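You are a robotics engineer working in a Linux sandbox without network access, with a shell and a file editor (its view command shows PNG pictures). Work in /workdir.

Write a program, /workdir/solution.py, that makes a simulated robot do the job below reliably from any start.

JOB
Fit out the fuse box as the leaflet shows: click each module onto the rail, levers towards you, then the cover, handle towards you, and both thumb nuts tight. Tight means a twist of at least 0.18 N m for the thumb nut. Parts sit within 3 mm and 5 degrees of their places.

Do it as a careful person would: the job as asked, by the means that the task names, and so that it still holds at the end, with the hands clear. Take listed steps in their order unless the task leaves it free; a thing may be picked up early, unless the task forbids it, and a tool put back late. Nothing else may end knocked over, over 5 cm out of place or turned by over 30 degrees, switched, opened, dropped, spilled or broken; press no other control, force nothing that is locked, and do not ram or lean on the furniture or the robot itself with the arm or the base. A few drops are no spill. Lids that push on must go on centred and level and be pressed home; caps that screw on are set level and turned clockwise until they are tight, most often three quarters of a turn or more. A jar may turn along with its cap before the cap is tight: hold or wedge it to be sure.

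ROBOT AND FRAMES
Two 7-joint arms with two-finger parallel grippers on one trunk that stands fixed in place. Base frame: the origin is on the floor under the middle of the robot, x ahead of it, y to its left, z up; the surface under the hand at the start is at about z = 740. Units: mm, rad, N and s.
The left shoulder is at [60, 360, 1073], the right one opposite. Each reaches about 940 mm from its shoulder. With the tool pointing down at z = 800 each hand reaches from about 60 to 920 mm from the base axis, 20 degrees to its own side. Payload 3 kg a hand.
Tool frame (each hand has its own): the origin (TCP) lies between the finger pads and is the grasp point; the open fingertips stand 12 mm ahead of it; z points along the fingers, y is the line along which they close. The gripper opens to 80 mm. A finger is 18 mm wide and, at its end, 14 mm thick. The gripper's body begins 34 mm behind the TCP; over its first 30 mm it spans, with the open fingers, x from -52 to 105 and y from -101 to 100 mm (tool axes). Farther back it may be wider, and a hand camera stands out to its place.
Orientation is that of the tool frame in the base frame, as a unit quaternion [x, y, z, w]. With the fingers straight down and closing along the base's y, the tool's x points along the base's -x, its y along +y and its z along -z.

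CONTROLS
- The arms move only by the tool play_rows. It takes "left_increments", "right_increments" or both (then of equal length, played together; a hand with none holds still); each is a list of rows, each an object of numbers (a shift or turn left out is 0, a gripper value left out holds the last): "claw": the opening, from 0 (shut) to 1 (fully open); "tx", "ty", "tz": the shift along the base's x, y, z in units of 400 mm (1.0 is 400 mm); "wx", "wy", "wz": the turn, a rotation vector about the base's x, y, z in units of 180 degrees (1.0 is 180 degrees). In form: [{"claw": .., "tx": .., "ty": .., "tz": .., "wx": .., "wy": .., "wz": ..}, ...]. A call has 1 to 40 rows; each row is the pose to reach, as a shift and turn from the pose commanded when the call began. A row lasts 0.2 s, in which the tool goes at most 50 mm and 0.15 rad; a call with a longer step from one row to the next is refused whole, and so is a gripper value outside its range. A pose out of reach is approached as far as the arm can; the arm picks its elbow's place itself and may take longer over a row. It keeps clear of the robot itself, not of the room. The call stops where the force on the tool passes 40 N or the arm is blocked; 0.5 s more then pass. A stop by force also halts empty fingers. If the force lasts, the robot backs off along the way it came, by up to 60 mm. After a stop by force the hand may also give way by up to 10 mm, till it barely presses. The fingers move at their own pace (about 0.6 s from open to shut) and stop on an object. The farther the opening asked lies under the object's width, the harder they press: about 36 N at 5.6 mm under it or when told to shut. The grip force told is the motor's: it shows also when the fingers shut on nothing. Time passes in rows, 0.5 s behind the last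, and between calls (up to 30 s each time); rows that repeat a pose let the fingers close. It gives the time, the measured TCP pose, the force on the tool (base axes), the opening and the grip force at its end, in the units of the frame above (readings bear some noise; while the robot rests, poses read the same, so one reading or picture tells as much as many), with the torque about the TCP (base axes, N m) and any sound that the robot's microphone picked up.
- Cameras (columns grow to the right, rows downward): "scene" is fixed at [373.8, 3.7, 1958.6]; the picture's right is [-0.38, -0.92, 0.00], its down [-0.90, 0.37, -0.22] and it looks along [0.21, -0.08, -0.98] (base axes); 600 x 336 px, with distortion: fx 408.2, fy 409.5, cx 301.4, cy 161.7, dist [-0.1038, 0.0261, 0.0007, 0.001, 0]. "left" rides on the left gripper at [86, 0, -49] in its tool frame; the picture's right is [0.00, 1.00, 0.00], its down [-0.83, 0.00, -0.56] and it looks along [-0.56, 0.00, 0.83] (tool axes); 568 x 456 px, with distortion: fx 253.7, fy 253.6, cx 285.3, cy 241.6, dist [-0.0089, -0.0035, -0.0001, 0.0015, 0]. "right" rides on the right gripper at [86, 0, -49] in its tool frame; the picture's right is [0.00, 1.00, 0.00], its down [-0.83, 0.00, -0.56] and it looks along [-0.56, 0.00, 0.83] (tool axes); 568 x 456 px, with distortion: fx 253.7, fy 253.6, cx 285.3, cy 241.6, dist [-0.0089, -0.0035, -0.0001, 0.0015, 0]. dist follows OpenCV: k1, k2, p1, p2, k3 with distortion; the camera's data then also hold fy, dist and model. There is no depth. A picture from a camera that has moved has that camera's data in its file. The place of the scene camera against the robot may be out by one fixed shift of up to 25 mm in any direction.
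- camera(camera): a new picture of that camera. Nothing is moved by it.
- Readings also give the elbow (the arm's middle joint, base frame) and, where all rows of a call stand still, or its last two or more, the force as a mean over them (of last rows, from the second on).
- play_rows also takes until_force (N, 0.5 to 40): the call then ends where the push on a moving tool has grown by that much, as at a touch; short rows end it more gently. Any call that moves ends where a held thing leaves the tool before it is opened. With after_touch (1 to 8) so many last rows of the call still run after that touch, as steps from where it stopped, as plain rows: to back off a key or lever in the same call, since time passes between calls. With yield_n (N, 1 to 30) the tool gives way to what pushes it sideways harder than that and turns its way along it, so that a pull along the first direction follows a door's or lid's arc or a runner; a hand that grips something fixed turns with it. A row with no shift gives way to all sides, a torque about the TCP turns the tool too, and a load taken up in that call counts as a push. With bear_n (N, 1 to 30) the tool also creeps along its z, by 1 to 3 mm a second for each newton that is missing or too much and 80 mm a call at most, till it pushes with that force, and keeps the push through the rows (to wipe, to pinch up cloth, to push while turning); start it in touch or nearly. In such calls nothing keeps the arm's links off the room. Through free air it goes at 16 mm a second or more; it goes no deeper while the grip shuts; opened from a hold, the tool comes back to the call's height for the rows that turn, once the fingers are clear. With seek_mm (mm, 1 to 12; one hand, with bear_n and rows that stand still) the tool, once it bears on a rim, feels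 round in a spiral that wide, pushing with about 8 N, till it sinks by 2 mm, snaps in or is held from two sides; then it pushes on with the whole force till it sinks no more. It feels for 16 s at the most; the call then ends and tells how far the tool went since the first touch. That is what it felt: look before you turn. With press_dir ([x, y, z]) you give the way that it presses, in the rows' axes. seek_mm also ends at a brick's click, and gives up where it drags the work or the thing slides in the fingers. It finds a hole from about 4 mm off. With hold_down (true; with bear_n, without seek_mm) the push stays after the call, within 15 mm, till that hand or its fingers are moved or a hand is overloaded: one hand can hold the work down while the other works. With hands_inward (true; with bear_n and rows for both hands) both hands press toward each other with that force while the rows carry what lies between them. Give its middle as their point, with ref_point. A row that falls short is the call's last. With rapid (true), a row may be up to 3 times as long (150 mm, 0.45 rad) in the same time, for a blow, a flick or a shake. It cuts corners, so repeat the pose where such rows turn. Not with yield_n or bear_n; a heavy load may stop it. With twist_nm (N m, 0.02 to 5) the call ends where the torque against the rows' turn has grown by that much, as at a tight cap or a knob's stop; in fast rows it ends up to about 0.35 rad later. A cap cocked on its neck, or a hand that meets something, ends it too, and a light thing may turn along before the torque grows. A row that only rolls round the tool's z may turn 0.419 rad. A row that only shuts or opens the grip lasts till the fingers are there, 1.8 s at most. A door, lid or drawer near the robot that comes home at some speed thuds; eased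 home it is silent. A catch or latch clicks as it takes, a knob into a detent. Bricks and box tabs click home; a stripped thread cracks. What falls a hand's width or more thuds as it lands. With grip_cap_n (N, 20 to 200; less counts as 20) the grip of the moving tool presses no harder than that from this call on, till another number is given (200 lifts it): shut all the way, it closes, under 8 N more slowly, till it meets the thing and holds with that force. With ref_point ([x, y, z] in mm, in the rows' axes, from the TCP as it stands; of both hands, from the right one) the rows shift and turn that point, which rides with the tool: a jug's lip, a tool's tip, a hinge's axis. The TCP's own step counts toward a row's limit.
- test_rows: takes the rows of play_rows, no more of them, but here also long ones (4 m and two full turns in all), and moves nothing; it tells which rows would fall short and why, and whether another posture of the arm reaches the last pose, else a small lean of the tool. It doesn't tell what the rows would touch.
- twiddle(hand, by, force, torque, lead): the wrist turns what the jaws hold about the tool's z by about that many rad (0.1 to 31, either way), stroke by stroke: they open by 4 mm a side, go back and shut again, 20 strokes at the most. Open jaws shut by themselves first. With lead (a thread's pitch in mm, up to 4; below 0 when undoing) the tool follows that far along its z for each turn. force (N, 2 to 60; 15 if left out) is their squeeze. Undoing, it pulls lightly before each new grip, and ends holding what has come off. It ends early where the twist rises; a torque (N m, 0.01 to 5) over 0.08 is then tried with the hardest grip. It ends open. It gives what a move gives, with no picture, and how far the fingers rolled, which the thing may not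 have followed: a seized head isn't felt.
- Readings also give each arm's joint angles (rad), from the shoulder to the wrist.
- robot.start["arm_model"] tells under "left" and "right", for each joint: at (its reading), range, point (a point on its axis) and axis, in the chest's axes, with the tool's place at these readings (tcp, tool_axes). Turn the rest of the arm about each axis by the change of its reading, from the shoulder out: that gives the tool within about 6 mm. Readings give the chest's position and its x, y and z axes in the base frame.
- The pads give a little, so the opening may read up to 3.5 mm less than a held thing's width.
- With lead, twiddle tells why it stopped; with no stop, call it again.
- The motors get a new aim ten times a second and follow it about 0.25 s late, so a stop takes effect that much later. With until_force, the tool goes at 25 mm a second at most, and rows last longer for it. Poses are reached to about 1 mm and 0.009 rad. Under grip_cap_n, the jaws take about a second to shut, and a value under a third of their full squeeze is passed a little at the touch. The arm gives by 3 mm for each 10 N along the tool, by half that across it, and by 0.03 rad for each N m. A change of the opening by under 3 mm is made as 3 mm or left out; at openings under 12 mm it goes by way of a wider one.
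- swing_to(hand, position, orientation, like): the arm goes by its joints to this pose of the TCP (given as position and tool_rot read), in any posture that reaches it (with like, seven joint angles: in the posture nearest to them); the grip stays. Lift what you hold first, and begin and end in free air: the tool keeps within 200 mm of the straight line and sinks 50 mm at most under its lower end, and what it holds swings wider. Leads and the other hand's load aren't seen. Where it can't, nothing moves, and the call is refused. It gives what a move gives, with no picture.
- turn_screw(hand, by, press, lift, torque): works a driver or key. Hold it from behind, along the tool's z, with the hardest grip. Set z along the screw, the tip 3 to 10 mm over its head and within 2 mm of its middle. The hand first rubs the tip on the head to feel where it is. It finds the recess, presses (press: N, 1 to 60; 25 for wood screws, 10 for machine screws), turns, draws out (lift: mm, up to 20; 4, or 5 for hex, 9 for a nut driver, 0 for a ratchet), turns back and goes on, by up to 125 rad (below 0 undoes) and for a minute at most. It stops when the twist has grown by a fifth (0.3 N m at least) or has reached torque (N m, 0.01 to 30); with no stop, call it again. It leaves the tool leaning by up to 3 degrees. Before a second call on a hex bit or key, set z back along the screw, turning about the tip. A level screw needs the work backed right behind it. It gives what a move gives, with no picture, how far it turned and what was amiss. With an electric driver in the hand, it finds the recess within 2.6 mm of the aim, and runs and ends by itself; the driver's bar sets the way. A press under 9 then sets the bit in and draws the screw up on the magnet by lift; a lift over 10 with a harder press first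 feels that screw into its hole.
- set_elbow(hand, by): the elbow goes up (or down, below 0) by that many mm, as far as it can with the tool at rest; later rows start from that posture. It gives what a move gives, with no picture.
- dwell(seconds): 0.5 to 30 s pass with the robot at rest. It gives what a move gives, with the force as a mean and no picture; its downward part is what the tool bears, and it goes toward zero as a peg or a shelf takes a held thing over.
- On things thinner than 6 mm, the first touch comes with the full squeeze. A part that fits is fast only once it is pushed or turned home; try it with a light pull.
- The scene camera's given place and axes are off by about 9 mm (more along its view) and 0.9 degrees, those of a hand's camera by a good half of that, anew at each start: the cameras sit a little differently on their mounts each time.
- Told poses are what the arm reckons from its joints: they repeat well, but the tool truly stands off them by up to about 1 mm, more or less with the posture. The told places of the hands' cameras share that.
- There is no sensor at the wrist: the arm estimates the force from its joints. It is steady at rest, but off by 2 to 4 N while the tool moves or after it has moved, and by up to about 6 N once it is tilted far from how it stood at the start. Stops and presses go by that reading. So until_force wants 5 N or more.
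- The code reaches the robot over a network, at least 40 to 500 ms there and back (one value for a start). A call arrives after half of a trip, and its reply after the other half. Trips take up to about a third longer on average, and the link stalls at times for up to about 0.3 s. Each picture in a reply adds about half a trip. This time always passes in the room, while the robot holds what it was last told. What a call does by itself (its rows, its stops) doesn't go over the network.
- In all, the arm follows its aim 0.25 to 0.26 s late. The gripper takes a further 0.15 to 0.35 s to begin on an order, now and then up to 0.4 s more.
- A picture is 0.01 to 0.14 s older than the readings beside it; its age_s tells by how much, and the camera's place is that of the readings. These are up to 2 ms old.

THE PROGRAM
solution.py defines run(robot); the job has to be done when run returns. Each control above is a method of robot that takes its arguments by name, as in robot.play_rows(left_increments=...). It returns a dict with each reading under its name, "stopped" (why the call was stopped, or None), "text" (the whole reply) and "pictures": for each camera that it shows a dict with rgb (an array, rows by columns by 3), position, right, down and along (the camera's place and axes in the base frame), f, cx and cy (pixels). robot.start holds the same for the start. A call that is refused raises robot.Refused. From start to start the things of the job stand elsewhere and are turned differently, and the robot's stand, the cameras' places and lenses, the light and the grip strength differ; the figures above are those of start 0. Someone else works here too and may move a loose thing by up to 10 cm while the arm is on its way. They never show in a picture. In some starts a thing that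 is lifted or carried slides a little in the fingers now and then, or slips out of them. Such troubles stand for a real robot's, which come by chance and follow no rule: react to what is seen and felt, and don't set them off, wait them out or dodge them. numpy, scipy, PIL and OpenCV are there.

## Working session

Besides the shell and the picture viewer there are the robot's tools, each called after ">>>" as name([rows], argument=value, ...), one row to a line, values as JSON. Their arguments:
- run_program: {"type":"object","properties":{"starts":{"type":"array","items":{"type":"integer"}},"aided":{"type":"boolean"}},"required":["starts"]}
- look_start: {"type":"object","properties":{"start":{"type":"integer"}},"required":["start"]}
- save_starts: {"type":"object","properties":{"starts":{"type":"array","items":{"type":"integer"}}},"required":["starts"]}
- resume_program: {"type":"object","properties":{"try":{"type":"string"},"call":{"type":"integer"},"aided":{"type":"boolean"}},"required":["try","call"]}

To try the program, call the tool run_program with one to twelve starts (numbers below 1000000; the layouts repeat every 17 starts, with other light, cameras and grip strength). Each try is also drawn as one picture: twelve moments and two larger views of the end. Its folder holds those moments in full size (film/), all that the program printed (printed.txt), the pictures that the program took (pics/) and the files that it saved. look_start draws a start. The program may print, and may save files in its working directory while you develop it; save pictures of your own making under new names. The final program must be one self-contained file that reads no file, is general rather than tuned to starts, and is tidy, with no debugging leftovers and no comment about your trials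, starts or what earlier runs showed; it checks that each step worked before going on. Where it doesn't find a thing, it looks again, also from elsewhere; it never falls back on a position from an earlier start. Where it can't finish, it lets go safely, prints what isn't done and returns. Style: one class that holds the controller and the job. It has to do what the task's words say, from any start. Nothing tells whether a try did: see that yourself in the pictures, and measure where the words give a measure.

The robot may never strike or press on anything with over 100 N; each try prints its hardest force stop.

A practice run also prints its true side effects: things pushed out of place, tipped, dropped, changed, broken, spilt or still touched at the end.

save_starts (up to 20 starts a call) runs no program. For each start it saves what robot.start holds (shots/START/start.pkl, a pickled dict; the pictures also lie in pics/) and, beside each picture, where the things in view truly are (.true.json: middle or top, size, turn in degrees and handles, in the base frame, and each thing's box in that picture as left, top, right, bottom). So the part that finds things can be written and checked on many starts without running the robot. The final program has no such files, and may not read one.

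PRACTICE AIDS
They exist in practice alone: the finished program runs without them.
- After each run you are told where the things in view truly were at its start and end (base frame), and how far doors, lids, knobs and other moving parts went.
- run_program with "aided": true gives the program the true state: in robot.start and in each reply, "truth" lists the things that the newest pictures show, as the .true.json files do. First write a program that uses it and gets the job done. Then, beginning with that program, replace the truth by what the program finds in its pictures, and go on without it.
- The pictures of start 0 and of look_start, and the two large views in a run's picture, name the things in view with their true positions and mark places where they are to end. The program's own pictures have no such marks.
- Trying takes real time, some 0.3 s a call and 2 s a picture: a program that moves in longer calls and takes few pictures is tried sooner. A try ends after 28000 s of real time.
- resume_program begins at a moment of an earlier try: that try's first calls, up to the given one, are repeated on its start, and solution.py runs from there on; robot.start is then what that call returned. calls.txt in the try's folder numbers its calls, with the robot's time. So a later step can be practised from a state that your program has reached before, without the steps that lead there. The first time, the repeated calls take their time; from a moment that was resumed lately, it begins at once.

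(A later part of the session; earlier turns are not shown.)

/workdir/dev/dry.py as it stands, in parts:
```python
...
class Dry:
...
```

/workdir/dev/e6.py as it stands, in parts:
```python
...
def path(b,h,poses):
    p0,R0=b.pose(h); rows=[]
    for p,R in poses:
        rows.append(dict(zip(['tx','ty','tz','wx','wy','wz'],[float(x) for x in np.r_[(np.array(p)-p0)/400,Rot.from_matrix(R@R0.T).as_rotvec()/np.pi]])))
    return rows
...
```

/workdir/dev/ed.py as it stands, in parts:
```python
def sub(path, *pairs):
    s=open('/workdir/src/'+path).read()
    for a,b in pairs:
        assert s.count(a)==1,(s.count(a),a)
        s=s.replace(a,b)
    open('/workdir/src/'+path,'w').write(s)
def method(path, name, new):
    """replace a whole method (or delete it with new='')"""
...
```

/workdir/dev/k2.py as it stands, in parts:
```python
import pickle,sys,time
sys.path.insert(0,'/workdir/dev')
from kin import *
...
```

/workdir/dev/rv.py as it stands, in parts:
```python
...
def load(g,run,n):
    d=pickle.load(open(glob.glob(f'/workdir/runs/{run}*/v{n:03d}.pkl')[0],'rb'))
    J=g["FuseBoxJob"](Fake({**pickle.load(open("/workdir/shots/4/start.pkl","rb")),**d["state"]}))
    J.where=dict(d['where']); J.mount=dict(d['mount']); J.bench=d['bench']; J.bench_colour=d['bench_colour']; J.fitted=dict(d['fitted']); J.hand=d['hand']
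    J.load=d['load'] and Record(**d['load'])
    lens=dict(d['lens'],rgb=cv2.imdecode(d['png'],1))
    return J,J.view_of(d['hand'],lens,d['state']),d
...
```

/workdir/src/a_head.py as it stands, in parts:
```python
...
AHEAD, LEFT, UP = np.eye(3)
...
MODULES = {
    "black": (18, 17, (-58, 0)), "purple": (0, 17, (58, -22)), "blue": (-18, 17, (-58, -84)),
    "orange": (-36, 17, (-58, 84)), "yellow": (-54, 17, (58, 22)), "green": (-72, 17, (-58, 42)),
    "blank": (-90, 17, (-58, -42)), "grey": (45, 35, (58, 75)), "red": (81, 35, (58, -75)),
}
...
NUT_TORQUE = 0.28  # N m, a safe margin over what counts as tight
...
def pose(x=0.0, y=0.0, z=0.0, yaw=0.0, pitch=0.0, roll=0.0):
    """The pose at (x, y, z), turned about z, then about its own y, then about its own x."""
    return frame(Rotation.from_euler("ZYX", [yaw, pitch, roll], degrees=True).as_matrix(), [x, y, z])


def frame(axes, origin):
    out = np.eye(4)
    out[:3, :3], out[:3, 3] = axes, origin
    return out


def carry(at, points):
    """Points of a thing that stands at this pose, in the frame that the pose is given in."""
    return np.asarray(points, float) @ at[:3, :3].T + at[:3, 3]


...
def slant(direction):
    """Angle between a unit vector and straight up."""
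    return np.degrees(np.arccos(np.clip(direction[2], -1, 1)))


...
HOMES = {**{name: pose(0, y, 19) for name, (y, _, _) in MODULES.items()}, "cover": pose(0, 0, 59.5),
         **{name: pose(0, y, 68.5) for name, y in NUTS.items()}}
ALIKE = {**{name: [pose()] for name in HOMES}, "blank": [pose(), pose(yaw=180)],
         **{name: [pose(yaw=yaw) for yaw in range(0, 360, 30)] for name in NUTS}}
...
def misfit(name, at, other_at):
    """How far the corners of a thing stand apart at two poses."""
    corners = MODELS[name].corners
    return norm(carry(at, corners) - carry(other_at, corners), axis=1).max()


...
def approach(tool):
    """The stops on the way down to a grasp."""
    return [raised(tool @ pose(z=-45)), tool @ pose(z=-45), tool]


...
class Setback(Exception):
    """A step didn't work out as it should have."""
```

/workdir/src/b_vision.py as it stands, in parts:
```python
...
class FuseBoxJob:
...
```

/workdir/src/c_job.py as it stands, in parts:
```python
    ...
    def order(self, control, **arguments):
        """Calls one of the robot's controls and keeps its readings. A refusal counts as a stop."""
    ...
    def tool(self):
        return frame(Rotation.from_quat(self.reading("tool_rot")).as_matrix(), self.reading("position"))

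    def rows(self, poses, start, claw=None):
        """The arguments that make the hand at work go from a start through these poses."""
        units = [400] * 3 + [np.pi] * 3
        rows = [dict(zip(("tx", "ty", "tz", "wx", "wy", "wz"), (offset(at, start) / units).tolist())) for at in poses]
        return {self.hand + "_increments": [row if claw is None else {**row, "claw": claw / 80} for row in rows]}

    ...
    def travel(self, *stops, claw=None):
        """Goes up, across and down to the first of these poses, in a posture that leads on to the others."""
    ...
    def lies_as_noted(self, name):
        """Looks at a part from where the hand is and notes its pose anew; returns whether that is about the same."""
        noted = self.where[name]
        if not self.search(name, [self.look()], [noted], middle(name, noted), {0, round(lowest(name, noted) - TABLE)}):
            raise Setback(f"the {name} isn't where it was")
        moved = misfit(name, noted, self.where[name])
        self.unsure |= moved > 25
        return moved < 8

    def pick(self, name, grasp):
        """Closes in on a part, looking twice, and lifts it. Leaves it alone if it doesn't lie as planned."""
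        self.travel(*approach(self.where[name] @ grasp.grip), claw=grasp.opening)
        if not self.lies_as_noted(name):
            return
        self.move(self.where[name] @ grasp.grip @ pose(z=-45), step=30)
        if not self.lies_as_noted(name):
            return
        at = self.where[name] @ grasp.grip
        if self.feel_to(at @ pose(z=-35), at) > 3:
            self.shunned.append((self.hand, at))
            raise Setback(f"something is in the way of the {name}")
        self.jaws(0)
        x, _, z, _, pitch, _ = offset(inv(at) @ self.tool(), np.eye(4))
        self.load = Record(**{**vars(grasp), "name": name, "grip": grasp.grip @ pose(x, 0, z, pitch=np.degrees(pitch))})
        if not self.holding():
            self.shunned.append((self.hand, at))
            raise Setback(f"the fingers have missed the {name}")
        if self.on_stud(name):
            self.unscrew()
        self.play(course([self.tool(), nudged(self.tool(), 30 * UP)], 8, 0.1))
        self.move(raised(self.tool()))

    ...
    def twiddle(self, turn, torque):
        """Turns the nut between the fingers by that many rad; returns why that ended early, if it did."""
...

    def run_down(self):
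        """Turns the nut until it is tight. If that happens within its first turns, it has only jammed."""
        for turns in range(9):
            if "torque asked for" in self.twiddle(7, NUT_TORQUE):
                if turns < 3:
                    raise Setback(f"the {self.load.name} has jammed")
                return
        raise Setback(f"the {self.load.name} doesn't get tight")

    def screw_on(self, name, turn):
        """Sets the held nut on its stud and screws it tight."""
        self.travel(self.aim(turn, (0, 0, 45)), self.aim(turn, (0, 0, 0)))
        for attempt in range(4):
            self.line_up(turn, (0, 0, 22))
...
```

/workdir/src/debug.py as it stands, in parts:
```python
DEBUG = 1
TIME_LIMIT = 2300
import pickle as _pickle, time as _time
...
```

```bash
cd /workdir; sed -n 84,108p runs/019_start111/printed.txt | cut -c1-250; echo ....; sed -n 330,350p runs/019_start116/printed.txt | cut -c1-250; echo ....;  sed -n 425,446p runs/019_start116/printed.txt | cut -c1-250; echo ....;  sed -n 490,509p runs/019_start116/printed.txt | cut -c1-250
```

```text
      > l [569.8 -79.  789.6] miss [ 0.4 -0.2 11.3  0.1 -0.1  0.2] F [-0.1  0.5  0.8] w 44.7 {'until_force': 8} stopped in row 20 (left hand): the force on the tool changed by as much as was asked; the commanded pose now lies on the row's line, as fa
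      > l [569.8 -79.  789.6] miss [ 0.1 -0.1 11.3  0.3 -0.1  0.2] F [-0.6  0.5  0.3] w 44.7 {'until_force': 8} stopped in row 4 (left hand): the force on the tool changed by as much as was asked; the commanded pose now lies on the row's line, as far
      > l [569.9 -79.1 800.9] miss [0.1 0.  0.  0.  0.  0. ] F [-0.3  0.3  0.1] w 57.7 
      > l [569.7 -79.  853.9] miss [-0.6  0.6  0.2  0.   0.   0. ] F [-0.4  1.8 -0.9] w 57.7 
  plan black weighed (2, 2) cpu 30
      0 right part [570. -80. 740.] [0. 0. 1.] grip [ 0.  0. 61.] w 45 lean 0 yaw 90 posture [498.  29. -16.] cost 0.22
      1 right part [ 780. -188.  759.] [ 0. -0.  1.] grip [ 0.  0. 61.] w 45 lean 0 yaw -270 posture [654.  52. -31.] cost 0.1
      > l [569.1 -78.4 920. ] miss [ 0.1  0.  -0.3 -0.4  0.2 -0. ] F [ 0.4  1.3 -0.5] w 79.5 
      > l [ 400.  560. 1050.] miss [-0.1  0.5  0.4  0.1 -0.2  0.1] F [ 0.  -0.5  0.7] w 79.5 swing [-0.53 -0.45 -0.    2.58 -0.    1.   -0.53] got [-0.52 -0.45 -0.02  2.58 -0.01  1.   -0.53] 
      > r [ 400.4 -559.1 1050.1] miss [-0.6 -0.9  0.   0.   0.   0. ] F [ 0.4  0.1 -0.7] w 58.0 
      > r [570. -80. 920.] miss [ 0.   0.   0.  -0.2  0.  -0.2] F [ 0.6  0.6 -0.1] w 58.0 swing [ 0.5   0.3   0.    2.09 -0.    0.75 -1.07] got [ 0.49  0.3   0.01  2.09 -0.01  0.75 -1.06] 
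  [v018] right [570. -80. 920.] t 103.1 cpu 31
    found black 0.97 0.46 [570.2 -78.8 740. ] [-0.  0.  1.] 0 of 1
      > r [570.2 -78.8 846. ] miss [-0.2  0.7 -0.2 -0.  -0.   0.2] F [ 0.2 -1.2 -0.2] w 58.0 
  [v019] right [570.  -78.1 845.8] t 104.8 cpu 31
    found black 0.92 0.55 [570.  -78.4 740. ] [-0.  0.  1.] 0 of 1
      > r [570.  -78.4 801. ] miss [-0.1 -0.2  0.2 -0.  -0.   0.2] F [ 1.6 -1.5  0.1] w 58.0 {'until_force': 8}
      > r [569.9 -78.6 801.2] miss [-0.2 -0.1 -0.1  0.   0.   0. ] F [ 1.2 -1.7  0.9] w 44.7 
      > r [569.7 -78.7 831.1] miss [ 0.  -0.2 -0.3  0.   0.   0. ] F [ 0.9 -1.  -1.6] w 28.7  stopped in row 4 (right hand): the held thing left the tool; the commanded pose is now the measured one
Setback: the black has slipped out.
      > r [569.7 -78.9 920. ] miss [ 0.  -0.6  0.2  0.   0.  -0.2] F [ 0.9 -0.2 -2.5] w 0.0 
      > r [569.7 -79.5 920.2] miss [0.1 0.3 0.  0.  0.  0. ] F [ 1.  -0.3 -2.5] w 80.0 
      > r [ 480. -520. 1000.] miss [-0.3 -0.2  0.5  0.1 -0.1 -0. ] F [-0.8 -1.4 -0.1] w 80.0 swing [-0.34 -0.11 -0.    2.36 -0.07  1.05 -0.31] got [-0.32 -0.11 -0.03  2.37 -0.07  1.06 -0.3 ] 
  [v020] right [ 479.7 -520.2 1000.5] t 117.2 cpu 31
      > r [ 730. -500. 1000.] miss [ 0.3  0.9 -0.1 -0.   0.3 -0.2] F [ 0.3 -1.2 -0.2] w 80.0 swing [-0.2   0.54  0.    1.48 -0.02  1.22 -0.19] got [-0.22  0.54  0.03  1.47 -0.04  1.23 -0.18] 
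....
      > l [ 570.2 -121.1  854.3] miss [ 0.3  0.9 -0.4  0.   0.   0. ] F [0.7 1.2 0.5] w 57.5 
  plan blue weighed (6, 2) cpu 61
      0 right part [ 570. -120.  740.] [0. 0. 1.] grip [ 0. -3. 61.] w 45 lean 0 yaw 90 posture [479.  28. -20.] cost 0.27
      1 right part [780. -81. 759.] [-0.  0.  1.] grip [ 0. -3. 61.] w 45 lean 0 yaw 90 posture [685.  58. -24.] cost 1.0
      > l [ 570.5 -120.2  920. ] miss [-0.3 -0.1  0.5 -0.   0.   0.3] F [1.4 0.6 1.4] w 79.6 
      > l [ 400.  560. 1050.] miss [-0.6  0.5  0.8 -0.  -0.2  0.2] F [ 2.1 -0.4 -0.1] w 79.6 swing [-0.53 -0.45 -0.    2.58 -0.    1.   -0.53] got [-0.52 -0.45 -0.01  2.58 -0.    1.   -0.53] 
      > r [ 400.2 -560.4 1049.8] miss [-0.2 -0.2  0.   0.   0.   0. ] F [-0.5 -1.8  0.2] w 57.5 
      > r [ 570. -123.  920.] miss [ 0.3  0.7 -0.4 -0.1 -0.1  0.2] F [ 0.8 -0.9 -1. ] w 57.5 swing [ 0.43  0.25 -0.    2.17 -0.    0.73 -1.14] got [ 0.45  0.25 -0.02  2.17  0.01  0.73 -1.14] 
  [v053] right [ 570.3 -122.3  919.6] t 416.0 cpu 61
    found blue 0.97 0.49 [ 569.8 -119.   740. ] [-0.  0.  1.] 0 of 1
      > r [ 569.8 -122.1  846. ] miss [-0.3 -0.4  0.2  0.   0.1 -0.3] F [-1.5  0.3  1.7] w 57.5 
  [v054] right [ 569.5 -122.5  846.2] t 418.5 cpu 62
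    found blue 0.92 0.53 [ 569.8 -119.   740. ] [-0.  0.  1.] 0 of 1
      > r [ 569.8 -122.   801. ] miss [-0.5 -0.6 -0.1 -0.1  0.1  0.2] F [-0.5  0.   1.3] w 57.5 {'until_force': 8}
      > r [ 569.3 -122.6  800.9] miss [-0.1  0.   0.2  0.   0.   0. ] F [ 0.6 -1.1  0.3] w 44.5 
      > r [ 569.2 -122.6  831.1] miss [0.4 0.5 0.3 0.  0.  0. ] F [-0.6 -0.1 -1.1] w 35.4 
Setback: the blue has slipped out.
      > r [ 569.7 -122.   920. ] miss [ -0.1  -0.1 -88.3   0.    0.    0. ] F [-1.  -0.2 -1.5] w 0.0  stopped in row 1 (right hand): the held thing left the tool; the commanded pose is now the measured one
Setback: the right hand didn't get through: stopped in row 1 (right hand): the held thing left the tool; the commanded pose is now the measured one.
      > r [ 569.7 -122.   920. ] miss [-0.2 -0.3 -0.2  0.   0.   0. ] F [0.2 0.2 0.2] w 0.0 
      > r [ 569.5 -122.3  920. ] miss [ 0.1  0.1 -0.2  0.   0.   0. ] F [0.1 0.2 0.3] w 79.9 
....
  plan blue weighed (6, 2) cpu 82
      0 right part [ 570. -120.  740.] [0. 0. 1.] grip [ 0. -3. 61.] w 45 lean 0 yaw -225 posture [481.  28. -65.] cost 0.17
      1 right part [780. -81. 759.] [ 0. -0.  1.] grip [ 0. -3. 61.] w 45 lean 0 yaw 90 posture [685.  58. -24.] cost 0.9
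      > r [534.4 -84.  920. ] miss [-0.6  0.1  0.3  0.1  0.1  0.1] F [ 0.8  3.  -2.1] w 57.5 
      > r [ 572.1 -122.1  920. ] miss [ 0.1 -0.5  0.1  0.1 -0.1  0.1] F [-1.7  1.1  0.5] w 57.5 swing [ 0.43  0.25  0.    2.16 -0.    0.73 -1.92] got [ 0.39  0.25  0.04  2.16 -0.01  0.72 -1.92] 
  [v072] right [ 572.2 -122.6  920.1] t 533.8 cpu 82
    found blue 0.97 0.45 [ 570.  -120.4  740. ] [-0.  0.  1.] 45 of 1
      > r [ 572.2 -122.6  846. ] miss [ 0.1  0.5 -0.4 -0.1  0.  -0.1] F [1.  2.4 0.7] w 57.5 
  [v073] right [ 572.3 -122.1  845.6] t 536.2 cpu 82
    found blue 0.92 0.48 [ 570.1 -119.5  739.9] [-0.  0.  1.] 45 of 1
      > r [ 572.2 -121.6  800.9] miss [-0.3  0.4 -0.1 -0.1 -0.  -0. ] F [-0.4 -0.3  0.2] w 57.5 {'until_force': 8}
      > r [ 571.9 -121.2  800.8] miss [-0.1  0.   0.1  0.   0.   0. ] F [-0.3 -0.2  0. ] w 44.5 
      > r [ 571.8 -121.2  830.9] miss [ 0.3 -0.4  0.1  0.   0.   0. ] F [ 0.1  0.5 -1.2] w 44.5 
      > r [ 572.1 -121.6  920. ] miss [-0.2 -0.7 -0.1  0.1  0.2 -0. ] F [ 1.5 -0.6 -1.7] w 44.5 
  plan blue weighed (2, 2) cpu 83
      0 right part [ 570. -121.  859.] [-0.  0.  1.] grip [ 0.  -2.4 61. ] w 45 lean 0 yaw -225 posture [480.  42. -65.] cost 0.0
      1 right part [780. -81. 759.] [ 0. -0.  1.] grip [ 0.  -2.4 61. ] w 45 lean 0 yaw 90 posture [685.  58. -24.] cost 0.92
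      > r [780.2 -86.1 920. ] miss [-83.7  -5.5   7.3   0.1   0.6  21.6] F [ 0.7 -0.6 -3.9] w 0.0 swing [ 0.36  0.89  0.    1.09 -0.    1.15 -1.21] got [ 0.41  0.58 -0.01  1.61  0.01  0.96 -1.55] stopped (right hand): the held thing left the tool; th
Setback: the blue has slipped out.
      > r [696.8 -91.5 967.3] miss [-1.5  0.1  1.6  0.1 -0.2  0.2] F [ 1.3 -1.7 -2.1] w 0.0 
      > r [695.3 -91.4 968.9] miss [-0.1  0.1 -0.2  0.1  0.1 -0. ] F [ 1.2 -1.8 -2.2] w 79.9 
      > r [ 480. -520. 1000.] miss [-0.1 -0.6  0.1 -0.2 -0.  -0.1] F [-1.3  1.2 -0.7] w 79.9 swing [-0.34 -0.11 -0.    2.36 -0.07  1.06 -0.31] got [-0.33 -0.11 -0.01  2.37 -0.07  1.05 -0.3 ] 
....
      176 right part [ 608. -120.  748.] [0. 1. 0.] grip [ 0.   7.9 59.1] w 45 lean 13 yaw 0 posture [510.  39.  63.] cost 0.36
      176 left part [ 608. -120.  748.] [0. 1. 0.] grip [ 0.   7.9 60.5] w 45 lean 13 yaw 0 posture [581.  26. 109.] cost 0.26
      164 left part [ 570. -120.  740.] [0. 0. 1.] grip [ 0.   7.9 60.5] w 45 lean 77 yaw -180 posture [562.  62.  20.] cost 2.58
      164 right part [ 570. -120.  740.] [0. 0. 1.] grip [ 0. -3. 61.] w 45 lean 0 yaw -180 posture [ 483.   28. -110.] cost 0.27
      1 right part [781. -81. 759.] [0. 0. 1.] grip [ 0. -3. 61.] w 45 lean 0 yaw -270 posture [684.  57. -24.] cost 0.99
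      > l [ 400.  560. 1050.] miss [-0.2  0.6  0.4  0.1 -0.1  0. ] F [1.9 1.1 0.4] w 79.6 swing [-0.53 -0.45 -0.    2.58 -0.    1.   -0.53] got [-0.5  -0.45 -0.03  2.58 -0.01  1.   -0.52] 
      > r [ 400.4 -559.9 1050.1] miss [-0.1 -0.2  0.   0.   0.   0. ] F [ 0.8  0.1 -0.6] w 57.8 
      > r [ 632.1 -176.   920. ] miss [-0.  -1.   0.2 -0.   0.1  0.1] F [-1.3  0.2  0.1] w 57.8 swing [ 0.3   0.34 -0.    2.03  0.1   0.75  0.57] got [0.29 0.34 0.01 2.04 0.1  0.75 0.57] 
  [v088] right [ 632.1 -177.   920.2] t 624.5 cpu 101
    found blue 0.94 0.79 [ 688.1 -193.4  762.3] [-0.07  0.98 -0.19] -110 of 1
      > r [ 632.6 -176.6  803.8] miss [-0.7  0.1  0.   0.2 -0.1 -0. ] F [ 0.4 -1.1  0.4] w 57.8 
  [v089] right [ 631.9 -176.5  803.8] t 627.4 cpu 102
    found blue 0.88 0.65 [ 688.6 -193.3  762.8] [-0.07  0.98 -0.2 ] -110 of 1
      > r [ 632.7 -172.6  759. ] miss [ 0.9  0.3  0.5 -0.1  0.1 -0.3] F [0.4 0.2 0.1] w 57.8 {'until_force': 8}
      > r [ 633.6 -172.3  759.5] miss [-0.1 -0.1 -0.2 -0.1  0.1  0. ] F [-0.2  0.2  0. ] w 44.5 
      > r [ 633.5 -172.4  789.3] miss [-0.2  0.6 -0.6  0.1 -0.1 -0. ] F [-1.   1.1 -0.3] w 44.5 
      > r [ 633.3 -171.8  920. ] miss [ 0.3 -0.4 -1.6 -0.1  0.2  0.1] F [-1.4  0.7 -2.1] w 0.0  stopped in row 4 (right hand): the held thing left the tool; the commanded pose is now the measured one
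Setback: the blue has slipped out.
      > r [ 634.  -175.1  958.3] miss [-0.2  0.1  0.2 -0.  -0.1 -0. ] F [-0.1 -1.5 -1.9] w 0.0 
      > r [ 633.8 -175.   958.5] miss [ 0.   0.  -0.2  0.   0.   0. ] F [ 0.  -1.5 -1.8] w 79.6 
```

```bash
cd /workdir; cp -r src /tmp/src_019; cat > /tmp/e1.py <<'EOF'
import sys; sys.path.insert(0,'/workdir/dev')
from ed import *
F='/workdir/src/c_job.py'
sub(F,('''        moved = misfit(name, noted, self.where[name])
        self.unsure |= moved > 25
''','''        turns = ALIKE["blank" if name in MODULES and slant(noted[:3, 2]) > 45 else name]  # a lever may be out of sight
        self.where[name] = min((self.where[name] @ turn for turn in turns), key=lambda at: misfit(name, noted, at))
        moved = misfit(name, noted, self.where[name])
        self.unsure |= moved > 25
'''),
('''        self.travel(*approach(self.where[name] @ grasp.grip), claw=grasp.opening)
        if not self.lies_as_noted(name):
''','''        self.travel(*approach(self.where[name] @ grasp.grip), claw=grasp.opening)
        self.shunned.append((self.hand, self.where[name] @ grasp.grip))  # until the part is in the fingers
        if not self.lies_as_noted(name):
'''),
('''            self.shunned.append((self.hand, at))
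            raise Setback(f"something is in the way of the {name}")
''','''            raise Setback(f"something is in the way of the {name}")
'''),
('''            self.shunned.append((self.hand, at))
            raise Setback(f"the fingers have missed the {name}")
''','''            raise Setback(f"the fingers have missed the {name}")
        self.shunned.pop()
'''))
method(F,'run_down','''    def run_down(self):
        """Turns the nut, with the fingertips kept clear of the cover, until it is tight twice running.
        A nut that is tight within its first turns has only jammed."""
        over_stud, tight = carry(self.where["case"] @ HOMES[self.load.name], 18.5 * UP), False
        for turns in range(11):
            was_tight, tight = tight, "torque asked for" in self.twiddle(7, NUT_TORQUE)
            if tight and turns < 3:
                raise Setback(f"the {self.load.name} has jammed")
            if tight and was_tight:
                return
            self.order("play_rows", **self.rows([frame(self.tool()[:3, :3], over_stud)] * 2, self.tool()))
        raise Setback(f"the {self.load.name} doesn't get tight")
''')
EOF
python /tmp/e1.py; cat dev/ed.py | head -30; diff -r /tmp/src_019 src; cat mk.sh mkfinal.sh
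```

```text
def sub(path, *pairs):
    s=open('/workdir/src/'+path).read()
    for a,b in pairs:
        assert s.count(a)==1,(s.count(a),a)
        s=s.replace(a,b)
    open('/workdir/src/'+path,'w').write(s)
def method(path, name, new):
    """replace a whole method (or delete it with new='')"""
    s=open('/workdir/src/'+path).read()
    i=s.index(f'    def {name}(')
    ends=[j for j in (s.find('\n    def ',i), s.find('\n    # ---',i), s.find('\n\ndef ',i)) if j>0]
    j=min(ends) if ends else len(s)
    s=s[:i]+new.strip('\n')+'\n'+s[j:] if new else s[:i]+s[j+1:]
    open('/workdir/src/'+path,'w').write(s)
#!/bin/sh
cd /workdir; cat src/a_head.py src/b_vision.py src/c_job.py src/debug.py "$@" > solution.py; python3 -m py_compile solution.py; rm -rf __pycache__
#!/bin/sh
cd /workdir; cat src/a_head.py src/b_vision.py src/c_job.py | grep -v "if DEBUG" > solution.py; python3 -m py_compile solution.py; rm -rf __pycache__Traceback (most recent call last):
  File "/tmp/e1.py", line 4, in <module>
    sub(F,('''        moved = misfit(name, noted, self.where[name])
    ~~~^^^^^^^^^^^^^^^^^^^^^^^^^^^^^^^^^^^^^^^^^^^^^^^^^^^^^^^^^^^^
            self.unsure |= moved > 25
            ^^^^^^^^^^^^^^^^^^^^^^^^^
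    ...<18 lines>...
            self.shunned.pop()
            ^^^^^^^^^^^^^^^^^^
    '''))
    ^^^^^
  File "/workdir/dev/ed.py", line 2, in sub
    s=open('/workdir/src/'+path).read()
      ~~~~^^^^^^^^^^^^^^^^^^^^^^
FileNotFoundError: [Errno 2] No such file or directory: '/workdir/src//workdir/src/c_job.py'
```

```bash
cd /workdir; sed -i "s#F='/workdir/src/c_job.py'#F='c_job.py'#" /tmp/e1.py; python /tmp/e1.py; diff -r /tmp/src_019 src; sed -i 's/^TIME_LIMIT = 2300/TIME_LIMIT = 2400/' src/debug.py; ./mk.sh; cat dev/dry.py | head -120
```

```text
diff -r /tmp/src_019/c_job.py src/c_job.py
413a414,415
>         turns = ALIKE["blank" if name in MODULES and slant(noted[:3, 2]) > 45 else name]  # a lever may be out of sight
>         self.where[name] = min((self.where[name] @ turn for turn in turns), key=lambda at: misfit(name, noted, at))
420a423
>         self.shunned.append((self.hand, self.where[name] @ grasp.grip))  # until the part is in the fingers
428d430
<             self.shunned.append((self.hand, at))
434d435
<             self.shunned.append((self.hand, at))
435a437
>         self.shunned.pop()
586,590c588,595
<         """Turns the nut until it is tight. If that happens within its first turns, it has only jammed."""
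<         for turns in range(9):
<             if "torque asked for" in self.twiddle(7, NUT_TORQUE):
<                 if turns < 3:
<                     raise Setback(f"the {self.load.name} has jammed")
---
>         """Turns the nut, with the fingertips kept clear of the cover, until it is tight twice running.
>         A nut that is tight within its first turns has only jammed."""
>         over_stud, tight = carry(self.where["case"] @ HOMES[self.load.name], 18.5 * UP), False
>         for turns in range(11):
>             was_tight, tight = tight, "torque asked for" in self.twiddle(7, NUT_TORQUE)
>             if tight and turns < 3:
>                 raise Setback(f"the {self.load.name} has jammed")
>             if tight and was_tight:
591a597
>             self.order("play_rows", **self.rows([frame(self.tool()[:3, :3], over_stud)] * 2, self.tool()))
# kinematic dry run of the whole job with a fake robot and no vision
from off import *
g=build(['a_head.py','b_vision.py','c_job.py','debug.py']); globals().update({k:v for k,v in g.items() if not k.startswith('__')})
import os; g['DEBUG']=int(os.environ.get('D',0))
class Dry:
    class Refused(Exception): pass
    def __init__(s,k):
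        s.start=pickle.load(open(f'/workdir/shots/{k%17}/start.pkl','rb')); s.st={a:b for a,b in s.start.items() if a!='pictures'}
        s.arms={h:arm_of(s.start,h) for h in SIDE}; s.log=[]; s.width=None; s.tw=0
    def tool(s,h): return frame(Rotation.from_quat(s.st[h+'_tool_rot']).as_matrix(),s.st[h+'_position'])
    def put(s,h,T,q):
        s.st[h+'_position']=T[:3,3].copy(); s.st[h+'_tool_rot']=Rotation.from_matrix(T[:3,:3]).as_quat(); s.st[h+'_joint angles']=q
    def play_rows(s,**kw):
        h='left' if 'left_increments' in kw else 'right'; T0=s.tool(h); s.st['text']='snap'; s.st['stopped']=None
        rows=kw[h+'_increments']; r=rows[-1]
        T=nudged(T0,np.array([r[k] for k in('tx','ty','tz')])*400,np.array([r[k] for k in('wx','wy','wz')])*np.pi)
        if 'until_force' in kw and s.J.load and s.J.load.name not in NUTS: T=nudged(T,UP*max(0,TABLE-lowest(s.J.load.name,T@inv(s.J.load.grip))))
        q,c=solve_arm(s.arms[h],T,np.array([s.st[h+'_joint angles']]))
        if np.isinf(c[0]): s.log.append(f'SHORT{T[:3,3].round()}')
        s.put(h,T,q[0]); s.st['time_s']+=0.2*len(rows)+0.8
        if 'claw' in r: s.st[h+'_grip_width']=r['claw']*80 or s.width
        return dict(s.st)
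    def swing_to(s,hand,position,orientation,like):
        T=linkage(s.arms[hand],np.linspace(s.st[hand+'_joint angles'],like,20))[0]
        if s.J.load and lean_of(T).max()>8 and sum(norm(offset(a,b)[3:]) for a,b in zip(T,T[1:]))>3: s.log.append('REFUSED'); raise s.Refused('no way')
        s.st['stopped']=None
        s.st['time_s']+=3.5; s.put(hand,frame(Rotation.from_quat(orientation).as_matrix(),position),np.array(like)); return dict(s.st)
    def dwell(s,**kw): return dict(s.st)
    def test_rows(s,**kw): return {'text':''}
    def twiddle(s,**kw): return {**s.st,'stopped':'torque asked for'}
class J_(FuseBoxJob):
    def look(s): return None
    def survey(s,n): s.unsure=False; return True
    def lies_as_noted(s,n): return True
    def measure_grip(s,v): pass
    def measure_case(s,v): pass
    def has_slid(s): return False
    def fit(s,*a): return [Record(bold=np.ones(100),miss=np.zeros(100),allowed=1)]
    def run_down(s): return True
    def pick(s,name,grasp):
        s.robot.width=grasp.width; a=s.where[name]@grasp.grip; s.robot.log.append(f"{name[:3]}:{s.hand[0]}{grasp.width}/{lean_of(a):.0f}"); super().pick(name,grasp)
    def drag(s,name): s.robot.log.append('DRAG'); return super().drag(name)
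    def swing(s,end,angles,splits=3):
        if splits<3: s.robot.log.append('via')
        super().swing(end,angles,splits)
if __name__=='__main__':
  for k in map(int,sys.argv[1:]):
    R=Dry(k); J=R.J=J_(R); J.where,J.mount,J.bench,J.bench_colour=pickle.load(open(f'/tmp/est{k}.pkl','rb')); t0=time.time()
    J.run()
    print(k%17,'cpu',round(time.time()-t0),'sim',round(R.st['time_s']),' '.join(R.log),flush=True)
```

```bash
cd /workdir/dev; export OMP_NUM_THREADS=1 OPENBLAS_NUM_THREADS=1; timeout 200 python dry.py 26 2>&1 | tail -3; cat > /tmp/t_rd.py <<'EOF'
import sys; sys.path.insert(0,'/workdir/dev')
from dry import *
R=Dry(26); J=R.J=FuseBoxJob(R); J.where,J.mount,J.bench,J.bench_colour=pickle.load(open('/tmp/est26.pkl','rb'))
J.hand='right'; J.load=Record(name='second nut',width=25,grip=pose(0,0,14.7,pitch=180))
n=[0]
def tw(**kw):
    n[0]+=1; R.st['right_grip_width']=37; return {**R.st,'stopped':'the twist at the wrist rose to the torque asked for' if n[0]>5 else None}
R.twiddle=tw
J.run_down(); print(n, J.tool()[:3,3], J.where['case'][:3,3])
EOF
python /tmp/t_rd.py
```

```text
The fuse box is fitted out.
9 cpu 35 sim 664 bla:l45/1 bla:r45/0 pur:l45/25 REFUSED via via pur:r45/0 blu:r45/1 ora:l45/2 ora:r45/0 yel:l45/12 yel:r45/0 gre:l45/0 gre:r45/0 bla:r45/13 via via bla:r45/0 gre:l46/13 gre:l45/52 REFUSED via via gre:r45/0 red:l35/26 via via red:r45/0 cov:r14/12 fir:r25/0 sec:r25/0
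[7] [ 780.89 -344.99  827.17] [ 781.07 -205.12  739.97]
```

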